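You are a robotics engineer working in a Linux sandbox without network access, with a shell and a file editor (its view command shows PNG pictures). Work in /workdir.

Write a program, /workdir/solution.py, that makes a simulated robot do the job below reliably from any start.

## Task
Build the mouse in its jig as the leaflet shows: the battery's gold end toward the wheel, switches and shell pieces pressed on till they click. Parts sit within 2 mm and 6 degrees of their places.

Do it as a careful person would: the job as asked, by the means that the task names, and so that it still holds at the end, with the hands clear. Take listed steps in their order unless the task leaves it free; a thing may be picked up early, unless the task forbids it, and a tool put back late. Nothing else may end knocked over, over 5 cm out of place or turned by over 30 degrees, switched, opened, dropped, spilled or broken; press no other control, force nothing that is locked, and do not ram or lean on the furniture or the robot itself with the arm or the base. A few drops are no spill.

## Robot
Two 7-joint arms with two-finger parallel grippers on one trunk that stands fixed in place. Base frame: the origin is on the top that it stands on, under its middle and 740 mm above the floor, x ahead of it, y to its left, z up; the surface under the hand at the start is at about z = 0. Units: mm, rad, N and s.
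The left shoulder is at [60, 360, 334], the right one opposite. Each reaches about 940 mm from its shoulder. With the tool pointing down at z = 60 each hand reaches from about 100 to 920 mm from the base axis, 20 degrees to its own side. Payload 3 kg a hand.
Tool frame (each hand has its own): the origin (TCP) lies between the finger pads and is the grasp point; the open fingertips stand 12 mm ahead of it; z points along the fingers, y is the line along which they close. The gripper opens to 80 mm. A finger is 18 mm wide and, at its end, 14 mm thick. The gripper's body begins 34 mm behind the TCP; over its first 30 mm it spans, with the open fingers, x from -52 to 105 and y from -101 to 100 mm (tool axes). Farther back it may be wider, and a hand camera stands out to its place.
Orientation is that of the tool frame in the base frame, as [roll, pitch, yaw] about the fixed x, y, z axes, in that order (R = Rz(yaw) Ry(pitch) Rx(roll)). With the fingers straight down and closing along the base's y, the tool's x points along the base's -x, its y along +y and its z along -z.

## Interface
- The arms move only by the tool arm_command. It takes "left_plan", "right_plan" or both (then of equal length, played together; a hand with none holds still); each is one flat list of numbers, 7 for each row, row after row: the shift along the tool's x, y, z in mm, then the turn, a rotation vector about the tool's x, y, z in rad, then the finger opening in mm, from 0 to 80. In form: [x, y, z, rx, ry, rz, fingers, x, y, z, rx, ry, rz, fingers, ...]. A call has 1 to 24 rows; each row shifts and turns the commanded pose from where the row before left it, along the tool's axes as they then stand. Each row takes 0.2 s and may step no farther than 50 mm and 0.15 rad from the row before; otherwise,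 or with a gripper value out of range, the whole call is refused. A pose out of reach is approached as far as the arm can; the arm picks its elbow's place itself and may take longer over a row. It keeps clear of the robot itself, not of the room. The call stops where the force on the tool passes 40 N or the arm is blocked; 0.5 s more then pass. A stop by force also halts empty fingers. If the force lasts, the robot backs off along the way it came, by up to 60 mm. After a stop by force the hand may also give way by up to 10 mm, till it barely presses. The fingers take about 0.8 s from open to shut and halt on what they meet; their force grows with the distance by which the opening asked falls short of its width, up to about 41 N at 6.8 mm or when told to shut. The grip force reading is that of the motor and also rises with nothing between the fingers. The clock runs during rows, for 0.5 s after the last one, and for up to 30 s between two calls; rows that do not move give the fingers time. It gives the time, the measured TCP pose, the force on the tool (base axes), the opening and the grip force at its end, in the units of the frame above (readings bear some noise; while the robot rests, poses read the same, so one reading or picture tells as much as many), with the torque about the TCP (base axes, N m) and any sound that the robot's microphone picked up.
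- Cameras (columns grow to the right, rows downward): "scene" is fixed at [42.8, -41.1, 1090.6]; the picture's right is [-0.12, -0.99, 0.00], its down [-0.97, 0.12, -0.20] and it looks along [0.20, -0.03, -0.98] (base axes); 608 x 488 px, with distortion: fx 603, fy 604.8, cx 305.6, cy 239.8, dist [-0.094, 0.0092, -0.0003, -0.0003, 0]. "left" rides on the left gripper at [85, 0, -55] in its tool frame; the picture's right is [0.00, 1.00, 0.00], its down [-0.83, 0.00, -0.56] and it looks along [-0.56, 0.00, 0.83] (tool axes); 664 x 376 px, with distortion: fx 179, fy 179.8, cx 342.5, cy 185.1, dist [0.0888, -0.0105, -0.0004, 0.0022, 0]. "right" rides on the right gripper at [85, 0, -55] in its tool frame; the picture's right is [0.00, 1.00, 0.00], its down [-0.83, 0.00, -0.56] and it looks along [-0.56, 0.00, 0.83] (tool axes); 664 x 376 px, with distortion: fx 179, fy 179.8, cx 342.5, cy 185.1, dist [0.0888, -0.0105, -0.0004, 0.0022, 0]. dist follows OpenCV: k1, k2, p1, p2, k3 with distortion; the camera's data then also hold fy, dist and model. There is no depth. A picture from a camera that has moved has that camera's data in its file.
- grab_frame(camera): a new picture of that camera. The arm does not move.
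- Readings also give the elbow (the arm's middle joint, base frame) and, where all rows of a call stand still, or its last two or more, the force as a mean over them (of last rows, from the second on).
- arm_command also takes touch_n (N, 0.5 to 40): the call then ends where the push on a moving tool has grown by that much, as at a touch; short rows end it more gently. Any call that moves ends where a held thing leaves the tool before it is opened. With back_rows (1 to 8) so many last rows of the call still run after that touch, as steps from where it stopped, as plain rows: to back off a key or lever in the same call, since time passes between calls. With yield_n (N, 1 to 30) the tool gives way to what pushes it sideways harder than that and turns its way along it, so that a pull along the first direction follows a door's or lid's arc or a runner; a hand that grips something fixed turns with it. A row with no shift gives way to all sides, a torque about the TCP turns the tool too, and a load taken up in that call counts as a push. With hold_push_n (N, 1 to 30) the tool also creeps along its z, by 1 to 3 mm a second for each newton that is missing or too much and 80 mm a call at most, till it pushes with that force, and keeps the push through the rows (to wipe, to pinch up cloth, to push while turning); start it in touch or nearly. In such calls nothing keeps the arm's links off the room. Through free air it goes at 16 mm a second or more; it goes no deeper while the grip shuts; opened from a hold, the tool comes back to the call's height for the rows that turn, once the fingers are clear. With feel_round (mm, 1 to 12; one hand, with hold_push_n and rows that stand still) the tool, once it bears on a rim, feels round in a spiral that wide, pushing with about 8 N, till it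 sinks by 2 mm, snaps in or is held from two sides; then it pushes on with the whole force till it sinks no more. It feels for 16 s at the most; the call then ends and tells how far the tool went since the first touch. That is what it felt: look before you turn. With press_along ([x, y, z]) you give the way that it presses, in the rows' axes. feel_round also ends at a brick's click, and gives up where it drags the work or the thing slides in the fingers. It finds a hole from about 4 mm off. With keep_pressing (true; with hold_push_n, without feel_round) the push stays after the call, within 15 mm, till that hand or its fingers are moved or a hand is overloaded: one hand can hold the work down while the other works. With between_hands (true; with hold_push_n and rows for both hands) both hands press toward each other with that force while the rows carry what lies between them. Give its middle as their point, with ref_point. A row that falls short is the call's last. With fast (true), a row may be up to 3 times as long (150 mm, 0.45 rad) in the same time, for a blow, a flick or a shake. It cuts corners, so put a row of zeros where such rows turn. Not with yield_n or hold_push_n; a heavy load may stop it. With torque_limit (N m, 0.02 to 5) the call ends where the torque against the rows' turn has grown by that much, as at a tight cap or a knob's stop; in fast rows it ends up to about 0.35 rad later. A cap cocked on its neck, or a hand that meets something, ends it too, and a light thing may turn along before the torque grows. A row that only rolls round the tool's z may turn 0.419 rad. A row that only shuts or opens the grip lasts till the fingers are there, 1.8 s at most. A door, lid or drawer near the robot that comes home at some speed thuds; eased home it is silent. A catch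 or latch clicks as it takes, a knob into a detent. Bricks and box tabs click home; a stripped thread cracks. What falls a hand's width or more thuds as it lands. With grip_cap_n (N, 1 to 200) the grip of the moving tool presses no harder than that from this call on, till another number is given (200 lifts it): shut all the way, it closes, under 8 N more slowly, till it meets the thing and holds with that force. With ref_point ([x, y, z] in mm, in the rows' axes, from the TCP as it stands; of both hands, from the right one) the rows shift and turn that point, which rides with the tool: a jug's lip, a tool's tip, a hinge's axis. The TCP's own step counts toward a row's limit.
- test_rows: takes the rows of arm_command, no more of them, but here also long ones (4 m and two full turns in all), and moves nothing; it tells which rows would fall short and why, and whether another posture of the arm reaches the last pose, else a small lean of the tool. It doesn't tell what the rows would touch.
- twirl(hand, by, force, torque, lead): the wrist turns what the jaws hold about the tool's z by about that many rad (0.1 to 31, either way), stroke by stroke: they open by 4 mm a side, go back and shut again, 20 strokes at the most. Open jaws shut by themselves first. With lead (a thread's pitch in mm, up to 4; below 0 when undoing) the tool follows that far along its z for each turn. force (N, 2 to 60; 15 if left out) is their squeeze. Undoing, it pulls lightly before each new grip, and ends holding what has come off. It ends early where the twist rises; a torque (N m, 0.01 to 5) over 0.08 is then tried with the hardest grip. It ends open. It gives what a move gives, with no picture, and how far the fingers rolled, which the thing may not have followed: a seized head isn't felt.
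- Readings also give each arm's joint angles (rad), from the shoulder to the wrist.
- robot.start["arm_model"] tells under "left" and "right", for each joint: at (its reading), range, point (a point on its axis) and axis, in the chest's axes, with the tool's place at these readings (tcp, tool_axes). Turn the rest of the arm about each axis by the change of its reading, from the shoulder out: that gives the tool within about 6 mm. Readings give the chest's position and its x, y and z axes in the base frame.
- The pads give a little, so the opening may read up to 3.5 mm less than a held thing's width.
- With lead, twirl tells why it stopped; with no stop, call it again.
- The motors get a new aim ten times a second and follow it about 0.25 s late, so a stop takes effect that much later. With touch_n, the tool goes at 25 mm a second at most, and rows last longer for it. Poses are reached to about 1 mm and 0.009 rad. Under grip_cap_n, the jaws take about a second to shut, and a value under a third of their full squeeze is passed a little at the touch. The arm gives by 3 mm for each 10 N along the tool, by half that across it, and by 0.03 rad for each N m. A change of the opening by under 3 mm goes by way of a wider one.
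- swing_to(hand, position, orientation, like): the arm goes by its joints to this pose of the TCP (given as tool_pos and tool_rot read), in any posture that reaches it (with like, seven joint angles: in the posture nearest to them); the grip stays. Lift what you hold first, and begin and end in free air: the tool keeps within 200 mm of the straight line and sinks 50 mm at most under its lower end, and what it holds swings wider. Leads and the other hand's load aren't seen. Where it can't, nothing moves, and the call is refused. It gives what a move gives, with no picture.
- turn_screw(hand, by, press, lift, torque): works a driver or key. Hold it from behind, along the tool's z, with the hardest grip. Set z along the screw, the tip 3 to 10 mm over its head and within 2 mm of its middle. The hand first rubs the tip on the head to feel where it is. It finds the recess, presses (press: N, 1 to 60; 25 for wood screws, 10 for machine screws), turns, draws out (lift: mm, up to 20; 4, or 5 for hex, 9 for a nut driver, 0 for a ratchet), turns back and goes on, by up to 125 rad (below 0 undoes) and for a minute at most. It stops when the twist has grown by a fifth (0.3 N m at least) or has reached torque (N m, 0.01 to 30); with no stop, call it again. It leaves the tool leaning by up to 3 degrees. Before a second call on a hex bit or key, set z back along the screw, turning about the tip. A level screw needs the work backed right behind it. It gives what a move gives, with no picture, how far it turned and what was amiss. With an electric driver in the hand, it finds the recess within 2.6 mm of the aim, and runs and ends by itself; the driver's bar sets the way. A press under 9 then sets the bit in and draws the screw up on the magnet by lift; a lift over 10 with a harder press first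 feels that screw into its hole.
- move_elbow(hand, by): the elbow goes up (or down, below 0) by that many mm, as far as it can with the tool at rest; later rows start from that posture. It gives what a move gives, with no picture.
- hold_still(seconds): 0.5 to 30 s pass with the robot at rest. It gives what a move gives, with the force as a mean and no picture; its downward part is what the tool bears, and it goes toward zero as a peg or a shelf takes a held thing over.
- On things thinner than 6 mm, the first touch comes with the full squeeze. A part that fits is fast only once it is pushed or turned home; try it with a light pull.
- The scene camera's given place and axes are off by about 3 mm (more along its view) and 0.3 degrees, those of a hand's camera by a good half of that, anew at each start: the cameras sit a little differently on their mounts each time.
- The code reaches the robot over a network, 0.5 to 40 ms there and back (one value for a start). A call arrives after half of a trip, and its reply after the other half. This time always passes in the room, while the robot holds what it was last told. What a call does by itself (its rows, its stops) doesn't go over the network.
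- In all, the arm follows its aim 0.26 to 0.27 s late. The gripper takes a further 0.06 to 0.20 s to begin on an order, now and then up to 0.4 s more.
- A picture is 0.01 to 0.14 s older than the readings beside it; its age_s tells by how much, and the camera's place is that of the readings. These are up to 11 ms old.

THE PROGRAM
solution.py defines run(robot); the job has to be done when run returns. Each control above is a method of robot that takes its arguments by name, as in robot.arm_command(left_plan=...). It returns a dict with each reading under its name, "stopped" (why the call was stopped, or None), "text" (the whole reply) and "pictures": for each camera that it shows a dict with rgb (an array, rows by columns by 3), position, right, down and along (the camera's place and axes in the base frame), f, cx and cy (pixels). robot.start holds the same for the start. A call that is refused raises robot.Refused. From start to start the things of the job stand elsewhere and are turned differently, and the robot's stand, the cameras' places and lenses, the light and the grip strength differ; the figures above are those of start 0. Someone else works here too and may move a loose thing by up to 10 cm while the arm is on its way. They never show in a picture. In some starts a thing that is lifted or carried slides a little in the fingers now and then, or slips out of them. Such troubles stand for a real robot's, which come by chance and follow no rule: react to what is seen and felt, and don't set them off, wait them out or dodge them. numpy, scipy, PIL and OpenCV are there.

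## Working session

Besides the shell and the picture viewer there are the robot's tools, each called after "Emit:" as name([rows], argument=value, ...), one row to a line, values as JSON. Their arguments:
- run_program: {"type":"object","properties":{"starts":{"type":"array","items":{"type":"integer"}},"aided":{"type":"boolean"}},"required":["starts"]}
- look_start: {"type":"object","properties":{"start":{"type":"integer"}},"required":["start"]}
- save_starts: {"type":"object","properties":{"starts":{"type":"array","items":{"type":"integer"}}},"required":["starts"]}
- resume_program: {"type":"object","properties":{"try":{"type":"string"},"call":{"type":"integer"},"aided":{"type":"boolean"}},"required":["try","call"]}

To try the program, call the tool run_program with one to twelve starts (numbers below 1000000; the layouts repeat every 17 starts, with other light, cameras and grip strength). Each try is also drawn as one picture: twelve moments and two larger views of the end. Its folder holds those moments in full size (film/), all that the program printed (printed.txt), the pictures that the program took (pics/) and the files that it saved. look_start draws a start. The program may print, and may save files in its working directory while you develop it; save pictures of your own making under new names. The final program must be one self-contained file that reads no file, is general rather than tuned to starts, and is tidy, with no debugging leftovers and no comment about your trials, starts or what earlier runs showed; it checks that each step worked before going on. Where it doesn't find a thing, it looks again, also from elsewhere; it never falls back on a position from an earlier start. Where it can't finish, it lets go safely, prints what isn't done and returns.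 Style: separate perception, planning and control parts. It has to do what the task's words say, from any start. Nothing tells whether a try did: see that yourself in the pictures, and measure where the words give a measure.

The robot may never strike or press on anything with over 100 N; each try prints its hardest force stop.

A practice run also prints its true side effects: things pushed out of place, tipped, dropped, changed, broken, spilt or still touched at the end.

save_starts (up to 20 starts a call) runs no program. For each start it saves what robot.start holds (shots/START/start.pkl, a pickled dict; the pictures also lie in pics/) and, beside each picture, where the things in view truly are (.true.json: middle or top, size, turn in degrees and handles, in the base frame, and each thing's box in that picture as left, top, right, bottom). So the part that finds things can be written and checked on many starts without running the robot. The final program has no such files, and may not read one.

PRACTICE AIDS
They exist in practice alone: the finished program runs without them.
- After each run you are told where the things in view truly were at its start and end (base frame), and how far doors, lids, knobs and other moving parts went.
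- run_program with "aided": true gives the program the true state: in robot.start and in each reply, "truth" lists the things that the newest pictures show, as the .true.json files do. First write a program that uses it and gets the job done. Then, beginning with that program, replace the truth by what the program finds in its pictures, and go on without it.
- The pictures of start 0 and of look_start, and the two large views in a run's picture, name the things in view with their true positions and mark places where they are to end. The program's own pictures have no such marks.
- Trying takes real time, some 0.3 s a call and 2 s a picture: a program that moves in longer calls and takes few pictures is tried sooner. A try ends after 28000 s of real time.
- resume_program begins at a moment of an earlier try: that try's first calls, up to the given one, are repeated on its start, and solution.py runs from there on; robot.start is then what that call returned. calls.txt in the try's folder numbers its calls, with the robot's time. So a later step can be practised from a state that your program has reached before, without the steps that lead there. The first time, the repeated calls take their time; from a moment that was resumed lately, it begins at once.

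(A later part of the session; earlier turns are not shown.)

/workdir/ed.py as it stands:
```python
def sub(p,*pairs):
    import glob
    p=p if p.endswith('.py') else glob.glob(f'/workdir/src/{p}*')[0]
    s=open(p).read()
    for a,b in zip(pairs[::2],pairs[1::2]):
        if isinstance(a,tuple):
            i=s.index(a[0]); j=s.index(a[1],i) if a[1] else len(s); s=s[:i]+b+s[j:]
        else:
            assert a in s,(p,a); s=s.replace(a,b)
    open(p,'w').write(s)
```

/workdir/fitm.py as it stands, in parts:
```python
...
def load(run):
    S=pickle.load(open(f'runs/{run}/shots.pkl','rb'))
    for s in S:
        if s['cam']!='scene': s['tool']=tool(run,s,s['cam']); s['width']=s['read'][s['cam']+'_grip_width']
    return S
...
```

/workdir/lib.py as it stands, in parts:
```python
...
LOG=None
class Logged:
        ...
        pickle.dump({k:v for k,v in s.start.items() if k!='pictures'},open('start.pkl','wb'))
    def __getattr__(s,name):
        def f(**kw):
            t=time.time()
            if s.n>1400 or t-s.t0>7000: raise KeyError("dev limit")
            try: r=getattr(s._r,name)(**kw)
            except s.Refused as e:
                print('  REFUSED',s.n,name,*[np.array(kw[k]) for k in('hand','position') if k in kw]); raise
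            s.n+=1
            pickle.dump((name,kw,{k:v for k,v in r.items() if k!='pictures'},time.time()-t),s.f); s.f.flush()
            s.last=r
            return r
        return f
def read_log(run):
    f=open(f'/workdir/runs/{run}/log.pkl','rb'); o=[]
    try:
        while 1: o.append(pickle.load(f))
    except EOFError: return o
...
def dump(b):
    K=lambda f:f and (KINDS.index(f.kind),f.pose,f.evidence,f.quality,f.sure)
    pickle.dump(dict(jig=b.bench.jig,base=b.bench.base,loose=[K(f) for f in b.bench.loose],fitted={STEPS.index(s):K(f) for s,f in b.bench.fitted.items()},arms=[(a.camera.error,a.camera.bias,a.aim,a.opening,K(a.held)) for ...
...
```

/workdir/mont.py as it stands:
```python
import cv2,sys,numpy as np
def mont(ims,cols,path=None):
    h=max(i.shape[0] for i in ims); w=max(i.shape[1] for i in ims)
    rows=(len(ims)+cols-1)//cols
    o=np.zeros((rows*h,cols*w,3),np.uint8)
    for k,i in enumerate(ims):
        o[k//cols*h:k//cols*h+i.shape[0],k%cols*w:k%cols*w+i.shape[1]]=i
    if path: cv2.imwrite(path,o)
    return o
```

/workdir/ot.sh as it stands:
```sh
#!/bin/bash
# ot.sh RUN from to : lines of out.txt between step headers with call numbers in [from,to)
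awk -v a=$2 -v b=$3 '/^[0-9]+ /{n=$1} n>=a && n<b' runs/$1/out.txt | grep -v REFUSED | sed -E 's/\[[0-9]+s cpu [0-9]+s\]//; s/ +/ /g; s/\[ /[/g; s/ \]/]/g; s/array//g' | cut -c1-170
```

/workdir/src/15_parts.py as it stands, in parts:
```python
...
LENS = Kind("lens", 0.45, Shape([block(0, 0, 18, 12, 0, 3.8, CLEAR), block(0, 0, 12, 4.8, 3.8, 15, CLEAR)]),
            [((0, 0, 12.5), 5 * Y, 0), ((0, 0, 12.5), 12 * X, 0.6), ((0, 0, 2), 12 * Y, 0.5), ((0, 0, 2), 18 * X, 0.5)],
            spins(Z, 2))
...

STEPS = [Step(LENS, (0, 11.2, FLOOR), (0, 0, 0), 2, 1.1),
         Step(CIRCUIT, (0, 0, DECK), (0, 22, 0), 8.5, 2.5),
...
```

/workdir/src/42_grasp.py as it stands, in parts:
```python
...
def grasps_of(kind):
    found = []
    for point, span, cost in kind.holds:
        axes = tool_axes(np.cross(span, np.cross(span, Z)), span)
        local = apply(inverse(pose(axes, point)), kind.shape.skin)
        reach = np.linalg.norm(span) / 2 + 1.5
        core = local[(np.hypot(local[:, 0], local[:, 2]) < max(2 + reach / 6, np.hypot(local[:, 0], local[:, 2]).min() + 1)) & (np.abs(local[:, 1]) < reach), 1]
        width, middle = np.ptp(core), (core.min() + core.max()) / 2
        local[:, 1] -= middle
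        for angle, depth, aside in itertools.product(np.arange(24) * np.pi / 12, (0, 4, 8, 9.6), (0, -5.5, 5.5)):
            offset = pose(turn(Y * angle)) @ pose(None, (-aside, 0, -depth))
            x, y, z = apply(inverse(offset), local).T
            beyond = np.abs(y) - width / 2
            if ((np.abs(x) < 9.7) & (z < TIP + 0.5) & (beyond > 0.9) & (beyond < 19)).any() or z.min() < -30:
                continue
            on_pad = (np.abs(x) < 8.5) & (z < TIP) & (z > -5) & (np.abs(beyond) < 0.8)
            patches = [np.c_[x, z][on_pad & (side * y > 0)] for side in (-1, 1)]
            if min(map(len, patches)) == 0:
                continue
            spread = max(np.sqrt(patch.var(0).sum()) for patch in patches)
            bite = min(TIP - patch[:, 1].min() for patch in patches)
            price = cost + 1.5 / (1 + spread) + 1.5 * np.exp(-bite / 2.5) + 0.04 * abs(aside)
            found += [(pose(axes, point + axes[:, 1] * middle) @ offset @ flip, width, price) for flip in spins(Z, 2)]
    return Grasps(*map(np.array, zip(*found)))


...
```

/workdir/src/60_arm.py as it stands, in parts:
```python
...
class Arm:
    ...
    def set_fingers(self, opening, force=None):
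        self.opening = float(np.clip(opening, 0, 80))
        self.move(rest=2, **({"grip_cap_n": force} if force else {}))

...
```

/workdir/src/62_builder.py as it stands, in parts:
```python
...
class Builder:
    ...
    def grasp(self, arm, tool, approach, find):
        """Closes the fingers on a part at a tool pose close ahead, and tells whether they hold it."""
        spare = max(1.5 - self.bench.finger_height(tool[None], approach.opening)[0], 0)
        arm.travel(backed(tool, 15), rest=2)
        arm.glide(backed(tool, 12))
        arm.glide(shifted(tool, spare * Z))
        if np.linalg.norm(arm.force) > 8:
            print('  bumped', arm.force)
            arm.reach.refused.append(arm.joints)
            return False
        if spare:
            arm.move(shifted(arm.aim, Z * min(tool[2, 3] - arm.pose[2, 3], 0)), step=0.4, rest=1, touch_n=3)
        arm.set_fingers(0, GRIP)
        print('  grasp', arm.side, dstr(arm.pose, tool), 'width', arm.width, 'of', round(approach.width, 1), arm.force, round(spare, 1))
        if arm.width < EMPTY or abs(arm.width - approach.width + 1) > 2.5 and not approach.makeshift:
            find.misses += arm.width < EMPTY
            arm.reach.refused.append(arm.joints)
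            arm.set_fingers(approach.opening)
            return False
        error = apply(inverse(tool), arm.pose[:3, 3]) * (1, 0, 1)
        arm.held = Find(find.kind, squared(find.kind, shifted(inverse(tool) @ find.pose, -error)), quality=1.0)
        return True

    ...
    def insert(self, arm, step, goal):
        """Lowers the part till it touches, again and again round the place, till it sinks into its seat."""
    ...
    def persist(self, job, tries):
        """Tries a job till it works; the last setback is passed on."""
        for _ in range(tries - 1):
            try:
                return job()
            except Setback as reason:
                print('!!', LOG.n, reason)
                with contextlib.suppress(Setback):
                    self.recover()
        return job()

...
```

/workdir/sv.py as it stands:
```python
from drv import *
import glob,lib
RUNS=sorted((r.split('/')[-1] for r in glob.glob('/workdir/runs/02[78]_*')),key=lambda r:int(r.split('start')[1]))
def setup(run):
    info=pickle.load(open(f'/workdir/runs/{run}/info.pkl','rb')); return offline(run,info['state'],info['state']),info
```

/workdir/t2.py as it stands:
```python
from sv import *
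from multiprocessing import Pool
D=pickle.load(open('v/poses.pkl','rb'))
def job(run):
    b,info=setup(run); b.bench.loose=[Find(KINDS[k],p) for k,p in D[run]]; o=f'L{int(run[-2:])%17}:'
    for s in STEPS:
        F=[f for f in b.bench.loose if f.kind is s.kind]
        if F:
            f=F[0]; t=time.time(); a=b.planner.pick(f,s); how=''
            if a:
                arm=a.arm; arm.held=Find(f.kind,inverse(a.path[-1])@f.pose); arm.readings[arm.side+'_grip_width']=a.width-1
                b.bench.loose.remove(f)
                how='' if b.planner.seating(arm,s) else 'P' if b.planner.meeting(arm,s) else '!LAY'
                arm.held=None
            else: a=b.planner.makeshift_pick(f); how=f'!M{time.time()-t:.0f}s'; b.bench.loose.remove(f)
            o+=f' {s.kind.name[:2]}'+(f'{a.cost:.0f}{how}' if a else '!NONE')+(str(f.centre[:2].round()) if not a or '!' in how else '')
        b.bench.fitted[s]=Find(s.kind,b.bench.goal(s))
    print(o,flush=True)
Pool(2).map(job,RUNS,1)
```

Emit:
run_program(starts=[49,50,51,52,53,54,55,56,57,62], aided=true)

```text
start 49: the program ran to its end; ended at 2321 s after 1250 calls; force stops 0; side effects: none; picture: runs/031_start49/film.png
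truly, at the start (base frame, mm): sensor lens middle [394.0, -76.0, 20.0], turned -156.0 degrees; mouse circuit board middle [408.0, -145.0, 21.0], turned -93.0 degrees; steel weight middle [340.0, -233.0, 19.0], turned 135.0 degrees; steel weight middle [141.0, 27.0, 19.0], turned -178.0 degrees; scroll wheel middle [255.0, 50.0, 26.0], turned -90.0 degrees; mouse battery middle [423.0, 12.0, 19.0], turned 80.0 degrees; red microswitch middle [409.0, 47.0, 17.0], turned -156.0 degrees; red microswitch middle [22.0, -81.0, 5.0], turned 61.0 degrees; nose strip middle [371.0, 37.0, 16.0], turned -29.0 degrees; orange speed key middle [156.0, -28.0, 16.0], turned -23.0 degrees; left mouse button middle [89.0, -94.0, 8.0], turned 100.0 degrees; right mouse button middle [265.0, -98.0, 20.0], turned -5.0 degrees; teal palm cover middle [361.0, 167.0, 28.0], turned 41.0 degrees; mouse leaflet middle [575.0, -35.0, 133.0], turned -90.0 degrees; brown work board middle [300.0, -35.0, 15.0], turned -90.0 degrees; grey mouse base middle [250.0, -35.0, 19.0], turned -90.0 degrees
truly, at the end (base frame, mm): sensor lens middle [380.0, -56.0, 20.0], turned -120.0 degrees; mouse circuit board middle [408.0, -145.0, 21.0], turned -93.0 degrees; steel weight middle [340.0, -233.0, 19.0], turned 135.0 degrees; steel weight middle [141.0, 27.0, 19.0], turned -178.0 degrees; scroll wheel middle [255.0, 50.0, 26.0], turned -90.0 degrees; mouse battery middle [423.0, 12.0, 19.0], turned 80.0 degrees; red microswitch middle [409.0, 47.0, 17.0], turned -156.0 degrees; red microswitch middle [22.0, -81.0, 5.0], turned 61.0 degrees; nose strip middle [371.0, 37.0, 16.0], turned -29.0 degrees; orange speed key middle [156.0, -28.0, 16.0], turned -23.0 degrees; left mouse button middle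 [89.0, -94.0, 8.0], turned 100.0 degrees; right mouse button middle [265.0, -98.0, 20.0], turned -5.0 degrees; teal palm cover middle [361.0, 167.0, 28.0], turned 41.0 degrees
!! 150 the fingers missed it
!! 290 no grasp was found with which it can be seated
!! 424 no grasp was found with which it can be seated
!! 558 no grasp was found with which it can be seated
!! 606 the fingers missed it
!! 697 the fingers missed it
!! 841 no grasp was found with which it can be seated
!! 976 no grasp was found with which it can be seated
!! 1113 no grasp was found with which it can be seated
Stopped at the lens: no grasp was found with which it can be seated. Not fitted: lens, circuit board, switch, switch, wheel, battery, weight, weight, speed key, nose strip, left button, right button, palm cover.
1250 [3761s cpu 659s]

start 50: the program ran to its end; ended at 2256 s after 1243 calls; force stops 0; side effects: none; picture: runs/031_start50/film.png
truly, at the start (base frame, mm): sensor lens middle [304.0, -76.0, 20.0], turned 131.0 degrees; mouse circuit board middle [466.0, 204.0, 21.0], turned 115.0 degrees; steel weight middle [304.0, -147.0, 19.0], turned 17.0 degrees; steel weight middle [225.0, -214.0, 19.0], turned -153.0 degrees; scroll wheel middle [305.0, 100.0, 26.0], turned -90.0 degrees; mouse battery middle [168.0, 221.0, 7.0], turned -1.0 degrees; red microswitch middle [389.0, 169.0, 17.0], turned 146.0 degrees; red microswitch middle [330.0, 248.0, 17.0], turned -13.0 degrees; nose strip middle [282.0, 65.0, 16.0], turned -40.0 degrees; orange speed key middle [421.0, -212.0, 16.0], turned -109.0 degrees; left mouse button middle [371.0, 271.0, 20.0], turned -96.0 degrees; right mouse button middle [515.0, 85.0, 19.0], turned -175.0 degrees; teal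 palm cover middle [440.0, -1.0, 28.0], turned -10.0 degrees; mouse leaflet middle [625.0, 15.0, 133.0], turned -90.0 degrees; brown work board middle [350.0, 15.0, 15.0], turned -90.0 degrees
truly, at the end (base frame, mm): sensor lens middle [368.0, -166.0, 20.0], turned -151.0 degrees; mouse circuit board middle [466.0, 204.0, 21.0], turned 115.0 degrees; steel weight middle [304.0, -147.0, 19.0], turned 17.0 degrees; steel weight middle [225.0, -214.0, 19.0], turned -153.0 degrees; scroll wheel middle [305.0, 100.0, 26.0], turned -90.0 degrees; mouse battery middle [168.0, 221.0, 7.0], turned -1.0 degrees; red microswitch middle [389.0, 169.0, 17.0], turned 146.0 degrees; red microswitch middle [330.0, 248.0, 17.0], turned -13.0 degrees; nose strip middle [282.0, 65.0, 16.0], turned -40.0 degrees; orange speed key middle [421.0, -212.0, 16.0], turned -109.0 degrees; left mouse button middle [371.0, 271.0, 20.0], turned -96.0 degrees; right mouse button middle [515.0, 85.0, 19.0], turned -175.0 degrees; teal palm cover middle [440.0, -1.0, 28.0], turned -10.0 degrees
!! 167 the fingers missed it
!! 300 no grasp was found with which it can be seated
!! 427 no grasp was found with which it can be seated
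!! 554 no grasp was found with which it can be seated
!! 681 no grasp was found with which it can be seated
!! 808 no grasp was found with which it can be seated
!! 854 the fingers missed it
!! 996 no grasp was found with which it can be seated
!! 1134 no grasp was found with which it can be seated
Stopped at the lens: the fingers missed it. Not fitted: lens, circuit board, switch, switch, wheel, battery, weight, weight, speed key, nose strip, left button, right button, palm cover.
1242 [3767s cpu 685s]

start 51: the program ran to its end; ended at 2492 s after 1321 calls; force stops 0; side effects: none; picture: runs/031_start51/film.png
truly, at the start (base frame, mm): sensor lens middle [142.0, 33.0, 20.0], turned 146.0 degrees; mouse circuit board middle [415.0, -176.0, 21.0], turned -88.0 degrees; steel weight middle [311.0, 14.0, 19.0], turned -19.0 degrees; steel weight middle [361.0, -124.0, 19.0], turned 52.0 degrees; scroll wheel middle [255.0, 0.0, 26.0], turned -90.0 degrees; mouse battery middle [387.0, -58.0, 19.0], turned 100.0 degrees; red microswitch middle [264.0, 168.0, 17.0], turned 40.0 degrees; red microswitch middle [300.0, -158.0, 17.0], turned -9.0 degrees; nose strip middle [265.0, -382.0, 16.0], turned 124.0 degrees; orange speed key middle [318.0, -324.0, 16.0], turned -18.0 degrees; left mouse button middle [341.0, 38.0, 23.0], turned 69.0 degrees; right mouse button middle [120.0, -235.0, 8.0], turned 24.0 degrees; teal palm cover middle [110.0, 141.0, 21.0], turned 94.0 degrees; mouse leaflet middle [574.0, -50.0, 133.0], turned -90.0 degrees; brown work board middle [300.0, -85.0, 15.0], turned -90.0 degrees; grey mouse base middle [250.0, -85.0, 19.0], turned -90.0 degrees
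truly, at the end (base frame, mm): sensor lens middle [330.0, -35.0, 20.0], turned -15.0 degrees; mouse circuit board middle [415.0, -176.0, 21.0], turned -88.0 degrees; steel weight middle [311.0, 14.0, 19.0], turned -19.0 degrees; steel weight middle [361.0, -124.0, 19.0], turned 52.0 degrees; scroll wheel middle [255.0, 0.0, 26.0], turned -90.0 degrees; mouse battery middle [387.0, -58.0, 19.0], turned 100.0 degrees; red microswitch middle [264.0, 168.0, 17.0], turned 40.0 degrees; red microswitch middle [300.0, -158.0, 17.0], turned -9.0 degrees; nose strip middle [265.0, -382.0, 16.0], turned 124.0 degrees; orange speed key middle [318.0, -324.0, 16.0], turned -18.0 degrees; left mouse button middle [341.0, 38.0, 23.0], turned 69.0 degrees; right mouse button middle [120.0, -235.0, 8.0], turned 24.0 degrees; teal palm cover middle [110.0, 141.0, 21.0], turned 94.0 degrees
!! 177 the fingers missed it
!! 306 the fingers missed it
!! 321 the fingers missed it
!! 460 no grasp was found with which it can be seated
!! 594 no grasp was found with which it can be seated
!! 740 no grasp was found with which it can be seated
!! 887 no grasp was found with which it can be seated
!! 1031 no grasp was found with which it can be seated
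!! 1172 no grasp was found with which it can be seated
Stopped at the lens: no grasp was found with which it can be seated. Not fitted: lens, circuit board, switch, switch, wheel, battery, weight, weight, speed key, nose strip, left button, right button, palm cover.
1321 [4158s cpu 840s]

start 52: the program ran to its end; ended at 2494 s after 1406 calls; force stops 0; side effects: none; picture: runs/031_start52/film.png
truly, at the start (base frame, mm): sensor lens middle [159.0, 179.0, 8.0], turned -77.0 degrees; mouse circuit board middle [483.0, 130.0, 21.0], turned 148.0 degrees; steel weight middle [169.0, -140.0, 7.0], turned 161.0 degrees; steel weight middle [159.0, 21.0, 7.0], turned -63.0 degrees; scroll wheel middle [305.0, 100.0, 26.0], turned -90.0 degrees; mouse battery middle [408.0, 41.0, 19.0], turned 99.0 degrees; red microswitch middle [311.0, 306.0, 17.0], turned 161.0 degrees; red microswitch middle [404.0, 141.0, 17.0], turned 57.0 degrees; nose strip middle [165.0, -200.0, 4.0], turned 9.0 degrees; orange speed key middle [383.0, 4.0, 16.0], turned 74.0 degrees; left mouse button middle [372.0, -188.0, 20.0], turned -151.0 degrees; right mouse button middle [461.0, -109.0, 20.0], turned 105.0 degrees; teal palm cover middle [424.0, 243.0, 28.0], turned 156.0 degrees; mouse leaflet middle [625.0, 15.0, 133.0], turned -90.0 degrees; brown work board middle [350.0, 15.0, 15.0], turned -90.0 degrees; grey mouse base middle [300.0, 15.0, 19.0], turned -90.0 degrees
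truly, at the end (base frame, mm): sensor lens middle [439.0, -30.0, 20.0], turned 75.0 degrees; mouse circuit board middle [483.0, 130.0, 21.0], turned 148.0 degrees; scroll wheel middle [305.0, 100.0, 26.0], turned -90.0 degrees; mouse battery middle [408.0, 41.0, 19.0], turned 99.0 degrees; red microswitch middle [404.0, 141.0, 17.0], turned 57.0 degrees; nose strip middle [165.0, -200.0, 4.0], turned 9.0 degrees; orange speed key middle [383.0, 4.0, 16.0], turned 74.0 degrees; left mouse button middle [372.0, -188.0, 20.0], turned -151.0 degrees; right mouse button middle [461.0, -109.0, 20.0], turned 105.0 degrees; teal palm cover middle [424.0, 243.0, 28.0], turned 156.0 degrees; grey mouse base middle [300.0, 15.0, 19.0], turned -90.0 degrees; brown work board middle [350.0, 15.0, 15.0], turned -90.0 degrees; mouse leaflet middle [625.0, 15.0, 133.0], turned -90.0 degrees
!! 309 no grasp was found with which it can be seated
!! 319 the fingers missed it
!! 459 no grasp was found with which it can be seated
!! 593 no grasp was found with which it can be seated
!! 727 no grasp was found with which it can be seated
!! 737 the fingers missed it
!! 869 the fingers missed it
!! 902 the fingers missed it
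KeyError: 'dev limit'
1401 [4338s cpu 1008s]

start 53: the program ran to its end; ended at 2581 s after 1305 calls; force stops 0; side effects: none; picture: runs/031_start53/film.png
truly, at the start (base frame, mm): sensor lens middle [458.0, 75.0, 20.0], turned -145.0 degrees; mouse circuit board middle [193.0, -93.0, 21.0], turned -92.0 degrees; steel weight middle [280.0, -142.0, 19.0], turned -35.0 degrees; steel weight middle [437.0, -295.0, 19.0], turned -124.0 degrees; scroll wheel middle [305.0, 0.0, 26.0], turned -90.0 degrees; mouse battery middle [192.0, 88.0, 19.0], turned 48.0 degrees; red microswitch middle [422.0, 93.0, 17.0], turned 66.0 degrees; red microswitch middle [433.0, -20.0, 17.0], turned -64.0 degrees; nose strip middle [259.0, 40.0, 16.0], turned -107.0 degrees; orange speed key middle [262.0, -272.0, 16.0], turned -77.0 degrees; left mouse button middle [392.0, -170.0, 20.0], turned -156.0 degrees; right mouse button middle [426.0, -223.0, 20.0], turned -26.0 degrees; mouse leaflet middle [625.0, -85.0, 133.0], turned -90.0 degrees
truly, at the end (base frame, mm): sensor lens middle [430.0, -95.0, 20.0], turned -119.0 degrees; mouse circuit board middle [193.0, -93.0, 21.0], turned -92.0 degrees; steel weight middle [280.0, -142.0, 19.0], turned -35.0 degrees; steel weight middle [437.0, -295.0, 19.0], turned -124.0 degrees; scroll wheel middle [305.0, 0.0, 26.0], turned -90.0 degrees; mouse battery middle [192.0, 88.0, 19.0], turned 48.0 degrees; red microswitch middle [422.0, 93.0, 17.0], turned 66.0 degrees; red microswitch middle [433.0, -20.0, 17.0], turned -64.0 degrees; nose strip middle [259.0, 40.0, 16.0], turned -107.0 degrees; orange speed key middle [262.0, -272.0, 16.0], turned -77.0 degrees; left mouse button middle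 [392.0, -170.0, 20.0], turned -156.0 degrees; right mouse button middle [426.0, -223.0, 20.0], turned -26.0 degrees; teal palm cover middle [371.0, 230.0, 28.0], turned 111.0 degrees
!! 267 no grasp was found with which it can be seated
!! 296 the fingers missed it
!! 388 the fingers missed it
!! 532 no grasp was found with which it can be seated
!! 667 no grasp was found with which it can be seated
!! 805 no grasp was found with which it can be seated
!! 940 no grasp was found with which it can be seated
!! 1077 no grasp was found with which it can be seated
!! 1216 no grasp was found with which it can be seated
Stopped at the lens: the fingers missed it. Not fitted: lens, circuit board, switch, switch, wheel, battery, weight, weight, speed key, nose strip, left button, right button, palm cover.
1305 [3955s cpu 717s]

start 54: the program ran to its end; ended at 2136 s after 1122 calls; force stops 1, the hardest at 40 N; side effects: none; picture: runs/031_start54/film.png
truly, at the start (base frame, mm): sensor lens middle [462.0, 46.0, 20.0], turned 119.0 degrees; mouse circuit board middle [320.0, -258.0, 21.0], turned -138.0 degrees; steel weight middle [339.0, -372.0, 19.0], turned -82.0 degrees; steel weight middle [417.0, -91.0, 19.0], turned -157.0 degrees; scroll wheel middle [305.0, 0.0, 26.0], turned -90.0 degrees; mouse battery middle [455.0, -37.0, 19.0], turned 172.0 degrees; red microswitch middle [449.0, -216.0, 17.0], turned 116.0 degrees; red microswitch middle [460.0, 95.0, 17.0], turned 63.0 degrees; nose strip middle [385.0, -79.0, 16.0], turned -163.0 degrees; orange speed key middle [236.0, -343.0, 16.0], turned -124.0 degrees; left mouse button middle [159.0, 59.0, 8.0], turned -126.0 degrees; right mouse button middle [148.0, -225.0,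 8.0], turned 146.0 degrees; teal palm cover middle [438.0, 145.0, 28.0], turned 92.0 degrees; mouse leaflet middle [626.0, -91.0, 133.0], turned -89.0 degrees
truly, at the end (base frame, mm): sensor lens middle [369.0, -24.0, 20.0], turned -106.0 degrees; mouse circuit board middle [320.0, -258.0, 21.0], turned -138.0 degrees; steel weight middle [339.0, -372.0, 19.0], turned -82.0 degrees; steel weight middle [417.0, -91.0, 19.0], turned -157.0 degrees; scroll wheel middle [305.0, 0.0, 26.0], turned -90.0 degrees; mouse battery middle [455.0, -37.0, 19.0], turned 172.0 degrees; red microswitch middle [449.0, -216.0, 17.0], turned 116.0 degrees; red microswitch middle [460.0, 95.0, 17.0], turned 63.0 degrees; nose strip middle [385.0, -79.0, 16.0], turned -163.0 degrees; orange speed key middle [236.0, -343.0, 16.0], turned -124.0 degrees; left mouse button middle [159.0, 59.0, 8.0], turned -126.0 degrees; right mouse button middle [148.0, -225.0, 8.0], turned 146.0 degrees; teal palm cover middle [438.0, 145.0, 28.0], turned 92.0 degrees
!! 263 no grasp was found with which it can be seated
!! 311 the fingers missed it
!! 452 no grasp was found with which it can be seated
!! 557 the fingers missed it
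!! 573 the fingers missed it
!! 669 the fingers missed it
!! 814 no grasp was found with which it can be seated
!! 953 no grasp was found with which it can be seated
!! 1091 no grasp was found with which it can be seated
Stopped at the lens: the fingers missed it. Not fitted: lens, circuit board, switch, switch, wheel, battery, weight, weight, speed key, nose strip, left button, right button, palm cover.
1122 [3337s cpu 556s]

start 55: the program ran to its end; ended at 1394 s after 690 calls; force stops 0; side effects: ms lens is still touched; picture: runs/031_start55/film.png
truly, at the start (base frame, mm): sensor lens middle [232.0, 169.0, 20.0], turned 102.0 degrees; mouse circuit board middle [136.0, 118.0, 21.0], turned 49.0 degrees; steel weight middle [406.0, 7.0, 19.0], turned -107.0 degrees; steel weight middle [157.0, -64.0, 19.0], turned 40.0 degrees; scroll wheel middle [255.0, 0.0, 26.0], turned -90.0 degrees; mouse battery middle [348.0, -244.0, 19.0], turned -155.0 degrees; red microswitch middle [393.0, -88.0, 17.0], turned 71.0 degrees; nose strip middle [97.0, -111.0, 4.0], turned 28.0 degrees; orange speed key middle [437.0, -79.0, 16.0], turned -179.0 degrees; left mouse button middle [370.0, 121.0, 20.0], turned -16.0 degrees; right mouse button middle [132.0, -5.0, 11.0], turned 11.0 degrees; teal palm cover middle [378.0, -165.0, 28.0], turned -60.0 degrees; mouse leaflet middle [581.0, -117.0, 133.0], turned -89.0 degrees; brown work board middle [300.0, -85.0, 15.0], turned -90.0 degrees
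truly, at the end (base frame, mm): sensor lens middle [381.0, 470.0, 463.0], turned 0.0 degrees; mouse circuit board middle [136.0, 118.0, 21.0], turned 49.0 degrees; steel weight middle [406.0, 7.0, 19.0], turned -107.0 degrees; steel weight middle [157.0, -64.0, 19.0], turned 40.0 degrees; scroll wheel middle [255.0, 0.0, 26.0], turned -90.0 degrees; mouse battery middle [348.0, -244.0, 19.0], turned -155.0 degrees; red microswitch middle [232.0, 200.0, 17.0], turned 131.0 degrees; red microswitch middle [393.0, -88.0, 17.0], turned 71.0 degrees; nose strip middle [97.0, -111.0, 4.0], turned 28.0 degrees; orange speed key middle [437.0, -79.0, 16.0], turned -179.0 degrees; left mouse button middle [370.0, 121.0, 20.0], turned -16.0 degrees; right mouse button middle [132.0, -5.0, 11.0], turned 11.0 degrees; teal palm cover middle [378.0, -165.0, 28.0], turned -60.0 degrees
!! 251 the fingers missed it
!! 287 the fingers missed it
Stopped at the lens: it was not found. Not fitted: lens, circuit board, switch, switch, wheel, battery, weight, weight, speed key, nose strip, left button, right button, palm cover.
688 [3537s cpu 737s]

start 56: the program ran to its end; ended at 2588 s after 1404 calls; force stops 0; side effects: none; picture: runs/031_start56/film.png
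truly, at the start (base frame, mm): sensor lens middle [215.0, 77.0, 20.0], turned -73.0 degrees; mouse circuit board middle [467.0, -107.0, 21.0], turned -29.0 degrees; steel weight middle [237.0, 15.0, 19.0], turned 23.0 degrees; steel weight middle [248.0, 70.0, 19.0], turned 147.0 degrees; scroll wheel middle [305.0, 50.0, 26.0], turned -90.0 degrees; mouse battery middle [402.0, -214.0, 19.0], turned 10.0 degrees; red microswitch middle [321.0, 251.0, 17.0], turned -165.0 degrees; nose strip middle [453.0, -23.0, 16.0], turned 94.0 degrees; orange speed key middle [447.0, 43.0, 16.0], turned 63.0 degrees; left mouse button middle [352.0, 166.0, 28.0], turned -28.0 degrees; right mouse button middle [139.0, -170.0, 8.0], turned -11.0 degrees; teal palm cover middle [387.0, 264.0, 28.0], turned 34.0 degrees; mouse leaflet middle [624.0, -32.0, 133.0], turned -89.0 degrees; brown work board middle [350.0, -35.0, 15.0], turned -90.0 degrees
truly, at the end (base frame, mm): sensor lens middle [390.0, 15.0, 20.0], turned -89.0 degrees; mouse circuit board middle [467.0, -107.0, 21.0], turned -29.0 degrees; steel weight middle [237.0, 15.0, 19.0], turned 23.0 degrees; steel weight middle [248.0, 70.0, 19.0], turned 147.0 degrees; scroll wheel middle [305.0, 50.0, 26.0], turned -90.0 degrees; mouse battery middle [402.0, -214.0, 19.0], turned 10.0 degrees; red microswitch middle [145.0, -33.0, 5.0], turned -179.0 degrees; red microswitch middle [321.0, 251.0, 17.0], turned -165.0 degrees; nose strip middle [453.0, -23.0, 16.0], turned 94.0 degrees; orange speed key middle [447.0, 43.0, 16.0], turned 63.0 degrees; left mouse button middle [352.0, 166.0, 28.0], turned -28.0 degrees; right mouse button middle [139.0, -170.0, 8.0], turned -11.0 degrees; teal palm cover middle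 [387.0, 264.0, 28.0], turned 34.0 degrees; brown work board middle [350.0, -35.0, 15.0], turned -90.0 degrees; grey mouse base middle [300.0, -35.0, 19.0], turned -90.0 degrees; mouse leaflet middle [624.0, -32.0, 133.0], turned -89.0 degrees
!! 260 no grasp was found with which it can be seated
!! 394 no grasp was found with which it can be seated
!! 499 the fingers missed it
!! 638 no grasp was found with which it can be seated
!! 724 the fingers missed it
!! 837 the fingers missed it
!! 947 it is no longer where it was seen
!! 1258 no grasp was found with which it can be seated
!! 1398 no grasp was found with which it can be seated
KeyError: 'dev limit'
1401 [4223s cpu 892s]

start 57: the program ran to its end; ended at 2227 s after 1192 calls; force stops 0; side effects: none; picture: runs/031_start57/film.png
truly, at the start (base frame, mm): sensor lens middle [180.0, -44.0, 8.0], turned 83.0 degrees; mouse circuit board middle [193.0, -96.0, 21.0], turned -60.0 degrees; steel weight middle [239.0, -282.0, 19.0], turned -117.0 degrees; steel weight middle [463.0, -159.0, 19.0], turned -78.0 degrees; scroll wheel middle [305.0, 50.0, 26.0], turned -90.0 degrees; mouse battery middle [462.0, -205.0, 19.0], turned -7.0 degrees; red microswitch middle [414.0, 170.0, 17.0], turned 96.0 degrees; nose strip middle [182.0, -279.0, 4.0], turned 176.0 degrees; orange speed key middle [146.0, -169.0, 2.0], turned -163.0 degrees; left mouse button middle [380.0, -184.0, 20.0], turned 93.0 degrees; right mouse button middle [209.0, -258.0, 20.0], turned 77.0 degrees; teal palm cover middle [233.0, 259.0, 28.0], turned -162.0 degrees; mouse leaflet middle [625.0, -35.0, 133.0], turned -90.0 degrees; brown work board middle [350.0, -35.0, 15.0], turned -90.0 degrees
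truly, at the end (base frame, mm): sensor lens middle [412.0, 5.0, 20.0], turned 90.0 degrees; mouse circuit board middle [193.0, -96.0, 21.0], turned -60.0 degrees; steel weight middle [239.0, -282.0, 19.0], turned -117.0 degrees; steel weight middle [463.0, -159.0, 19.0], turned -78.0 degrees; scroll wheel middle [305.0, 50.0, 26.0], turned -90.0 degrees; mouse battery middle [462.0, -205.0, 19.0], turned -7.0 degrees; red microswitch middle [326.0, 138.0, 17.0], turned -80.0 degrees; red microswitch middle [414.0, 170.0, 17.0], turned 96.0 degrees; nose strip middle [182.0, -279.0, 4.0], turned 176.0 degrees; orange speed key middle [146.0, -169.0, 2.0], turned -163.0 degrees; left mouse button middle [380.0, -184.0, 20.0], turned 93.0 degrees; right mouse button middle [209.0, -258.0, 20.0], turned 77.0 degrees; teal palm cover middle [233.0, 259.0, 28.0], turned -162.0 degrees
!! 241 the fingers missed it
!! 313 the fingers missed it
!! 329 the fingers missed it
!! 364 the fingers missed it
!! 513 no grasp was found with which it can be seated
!! 655 no grasp was found with which it can be seated
!! 798 no grasp was found with which it can be seated
!! 936 no grasp was found with which it can be seated
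!! 1075 no grasp was found with which it can be seated
Stopped at the lens: the fingers missed it. Not fitted: lens, circuit board, switch, switch, wheel, battery, weight, weight, speed key, nose strip, left button, right button, palm cover.
1191 [3680s cpu 645s]

start 62: the program ran to its end; ended at 2188 s after 1115 calls; force stops 0; side effects: none; picture: runs/031_start62/film.png
truly, at the start (base frame, mm): sensor lens middle [122.0, -46.0, 8.0], turned -137.0 degrees; mouse circuit board middle [242.0, 272.0, 21.0], turned -165.0 degrees; steel weight middle [416.0, 18.0, 19.0], turned 75.0 degrees; steel weight middle [101.0, -2.0, 7.0], turned -139.0 degrees; scroll wheel middle [255.0, 50.0, 26.0], turned -90.0 degrees; mouse battery middle [162.0, 192.0, 19.0], turned -59.0 degrees; red microswitch middle [239.0, 148.0, 17.0], turned 132.0 degrees; red microswitch middle [141.0, -154.0, 17.0], turned -102.0 degrees; nose strip middle [366.0, 21.0, 16.0], turned 171.0 degrees; orange speed key middle [406.0, -91.0, 16.0], turned -145.0 degrees; left mouse button middle [346.0, -200.0, 20.0], turned -49.0 degrees; right mouse button middle [335.0, -87.0, 20.0], turned -76.0 degrees; teal palm cover middle [333.0, 235.0, 28.0], turned -136.0 degrees; mouse leaflet middle [578.0, -57.0, 133.0], turned -90.0 degrees; brown work board middle [300.0, -35.0, 15.0], turned -90.0 degrees; grey mouse base middle [250.0, -35.0, 19.0], turned -90.0 degrees
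truly, at the end (base frame, mm): sensor lens middle [390.0, -35.0, 20.0], turned -90.0 degrees; mouse circuit board middle [242.0, 272.0, 21.0], turned -165.0 degrees; steel weight middle [416.0, 18.0, 19.0], turned 75.0 degrees; steel weight middle [101.0, -2.0, 7.0], turned -139.0 degrees; scroll wheel middle [255.0, 50.0, 26.0], turned -90.0 degrees; mouse battery middle [223.0, 191.0, 19.0], turned -160.0 degrees; red microswitch middle [239.0, 148.0, 17.0], turned 132.0 degrees; red microswitch middle [141.0, -154.0, 17.0], turned -102.0 degrees; nose strip middle [366.0, 21.0, 16.0], turned 171.0 degrees; orange speed key middle [406.0, -91.0, 16.0], turned -145.0 degrees; left mouse button middle [346.0, -200.0, 20.0], turned -49.0 degrees; right mouse button middle [335.0, -87.0, 20.0], turned -76.0 degrees; teal palm cover middle [333.0, 235.0, 28.0], turned -136.0 degrees
!! 222 the fingers missed it
!! 277 the fingers missed it
!! 293 the fingers missed it
!! 405 the fingers missed it
!! 554 no grasp was found with which it can be seated
!! 564 the fingers missed it
!! 710 no grasp was found with which it can be seated
!! 816 it slipped out of the fingers
!! 971 no grasp was found with which it can be seated
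Stopped at the lens: no grasp was found with which it can be seated. Not fitted: lens, circuit board, switch, switch, wheel, battery, weight, weight, speed key, nose strip, left button, right button, palm cover.
1113 [3346s cpu 553s]
```

```bash
cd /workdir; sort -k3 -n v/mem.txt | tail -1; ./ot.sh 031_start53 100 300 | head -12;  grep -h -B2 -m2 "missed" runs/031_start5[345]/out.txt | cut -c1-150; grep -n "def ramp" -A3 src/*.py
```

```text
Mem:            3984        3111         277          13         859         872
131 lens 
 again 1.07 0.13 cost 14.4
 grasp right [0.17 -0.24 -0.08] [-0.2 -0. 0.1] width 4.2 of 4.8 [0.5 0.4 0.6] 0
 held 1 [-0.05 0.06 -0.] [0.3 0.2 -0.2] 15 0.46 4.2
 laid 145 [430. -95. 19.] [0.16 -0.2 -1.13] [-0.1 -0.1 0.1] [0.01 0.01 1.]
 examined 152 [430. -95. 19.] 211 2 False ('lens', ([430.2, -95.6, 19.8]), 0.95)
 again 0.8 0.43 cost 14.4
 grasp left [-0.12 0.22 0.31] [-0. -0.1 -0.] width 4.4 of 4.8 [-0.4 0.1 -0.5] 0
 held 1 [-0.05 0. 0.04] [-0. 0.1 0.] 10 0.29 4.4
 laid 165 [430. -95. 19.] [-0.16 0.23 -1.26] [-0. -0.1 0.3] [0.01 -0. 1.]
 examined 172 [430. -95. 19.] 190 2 False ('lens', ([429.8, -94.9, 19.5]), 1.14)
 again 0.93 0.24 cost 14.3
  again 0.83 0.18 cost 14.3
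  grasp left [-0.06 -0.59  0.41] [ 0.2  0.1 -0. ] width 11.1 of 4.8 [-0.2 -0.1  0.8] 0
!! 296 the fingers missed it
--
  again 0.83 0.18 cost 14.4
  grasp right [-0.46 -0.29 -0.15] [0. 0. 0.] width 10.9 of 4.8 [-0.9 -0.5  0.4] 0
!! 388 the fingers missed it
--
  again 0.89 0.11 cost 14.4
  grasp left [-0.18 -0.04 -0.15] [-0.1 -0.1 -0. ] width 10.9 of 4.8 [-1.6 -0.3  0.2] 0
!! 311 the fingers missed it
--
  again 0.85 0.23 cost 14.4
  grasp right [ 0.11 -0.37 -0.23] [0.1 0.  0. ] width 10.8 of 4.8 [ 0.7 -0.1 -0.1] 0
!! 557 the fingers missed it
--
  again 1.01 0.15 cost 14.4
  grasp left [-0.2  0.3 -0.3] [-0.1 -0.3  0. ] width 10.8 of 4.8 [ 0.   0.8 -1. ] 0
!! 251 the fingers missed it
--
  again 0.71 0.14 cost 14.5
  grasp right [-0.07  0.19 -0.11] [ 0.  -0.3 -0. ] width 10.9 of 4.8 [-0.1  0.1 -1.2] 0
!! 287 the fingers missed it
src/20_view.py:25:def ramp(values, zero, one):
src/20_view.py-26-    return np.clip((values - zero) / (one - zero), 0, 1)
src/20_view.py-27-
src/20_view.py-28-
```

```bash
cd /workdir && cat > e.py <<'EOF'
from ed import sub
sub('15','((0, 0, 12.5), 5 * Y, 0), ((0, 0, 12.5), 12 * X, 0.6)','((0, 0, 14), 5 * Y, 0), ((0, 0, 14.6), 12 * X, 0.6)','(0, 0, 0), 2, 1.1)','(0, 0, 0), 2, 1.1, 0.5)')
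sub('42','(z < TIP + 0.5)','(z < TIP + 1.4)')
sub('62','arm.set_fingers(approach.opening)','arm.set_fingers(max(approach.opening, arm.width + RELEASE + 1))',
"print('!!', LOG.n, reason)","print('!!', LOG.n, reason, LOG.setback())")
sub('lib.py','    def __getattr__','''    setbacks=0
    def setback(s):
        s.setbacks+=1
        if s.setbacks>6: raise KeyError("dev setbacks")
        return ''
    def __getattr__''')
EOF
python e.py; python - <<'EOF'
import sys; sys.path.insert(0,'/workdir')
from lib import *
print([(i+1,r[0],r[2]['stopped'][:70]) for i,r in enumerate(read_log('031_start54')) if 'limit' in (r[2].get('stopped') or '')])
EOF
python - <<'EOF'
import sys,pickle; sys.path.insert(0,'/workdir')
from lib import *
D=pickle.load(open('v/poses.pkl','rb'))
import glob,re
for d in sorted(glob.glob('runs/03[01]_*')):
    n=min(int(re.findall(r'state_(\d+)',f)[0]) for f in glob.glob(d+'/state_*')); s=pickle.load(open(f'{d}/state_{n}.pkl','rb')); L=int(d[-2:])%17
    print(L,len(s['loose']),end='; ')
    for r in D:
        if int(r[-2:])%17==L and len(s['loose'])==13: D[r]=[k[:2] for k in s['loose']]
pickle.dump(D,open('v/poses.pkl','wb'))
EOF
time python t2.py
```

```text
[(862, 'arm_command', 'stopped in row 1 (left hand): the force on the tool passed its limit a')]
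7 13; 8 13; 9 13; 10 13; 11 13; 12 13; 13 13; 14 13; 15 13; 16 14; 0 13; 1 13; 2 14; 3 13; 4 13; 5 13; 6 13; 11 14; L1: le3 ci2 sw3 sw3 wh1 ba1 we3 we3 sp4P no5P le5P ri4P pa1
L0: le3 ci1 sw3 sw3 wh1 ba1 we3 we3 sp4P no6P le15!LAY[341.  38.] ri2!M4s[ 119. -235.] pa2
L3: le2 ci1 sw3 sw3 wh1 ba1 we3 we3 sp5P no5P le5P ri17!LAY[ 149. -225.] pa1
L2: le2 ci1 sw3 sw3 wh1 ba2 we3 we3 sp4P no5!LAY[259.  39.] le6P ri5P pa1
L5: le2 ci1 sw3 sw3 wh1 ba1 we3 we3 sp3P no4P le3 ri5P pa1
L4: le2 ci3 sw3 sw3 wh1 ba1 we3 we3 sp8P no7P le5P ri1!M5s[131.  -4.] pa1
L6: le4 ci1 sw3 sw4 wh1 ba2 we3 we4 sp3 no!NONE[ 182. -280.] le5P ri15!LAY[ 209. -258.] pa1
L7: le2 ci1 sw3 sw2!M3s[74. 53.] wh1 ba3 we3 we3 sp4P no16!LAY[ 388. -173.] le5P ri5P pa1
L9: le2 ci1 sw3 sw3 wh1 ba1 we3 we3 sp5P no8!LAY[ 202. -202.] le5P ri17!LAY[ 204. -271.] pa1
L8: le2 ci2 sw3 sw1!M3s[377.  88.] wh1 ba2 we3 we1!M9s[ 424. -217.] sp16!LAY[ 237. -310.] no4P le15!LAY[ 421. -236.] ri5P pa1
L12: le2 ci1 sw3 sw3 wh1 ba1 we4 we3 sp5P no4P le5P ri5P pa1
L11: le1!M4s[122. -46.] ci1 sw15!LAY[239. 148.] sw3 wh1 ba5P we3 we2!M9s[101.  -2.] sp4P no4P le4P ri5P pa1
L13: le2 ci1!M3s[112.  16.] sw2!M3s[133. -56.] sw15!LAY[ 96. 182.] wh1 ba2 we3 we4 sp4P no4P le5P ri1!M7s[ 118. -130.] pa1
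L14: le3 ci1 sw3 sw15!LAY[ 214. -277.] wh1 ba1 we3 we1!M10s[108. -13.] sp4P no5P le5P ri5P pa2
L16: le2 ci1 sw3 sw15!LAY[330. 248.] wh1 ba1!M6s[168. 221.] we3 we3 sp3P no4P le5P ri15!LAY[515.  85.] pa3P
L15: le2 ci1 sw3 sw4!M6s[ 22. -81.] wh1 ba1 we3 we3P sp15!LAY[156. -29.] no4P le15!LAY[ 89. -94.] ri5P pa1
real	5m8.378s
user	9m28.946s
sys	0m20.745s
```

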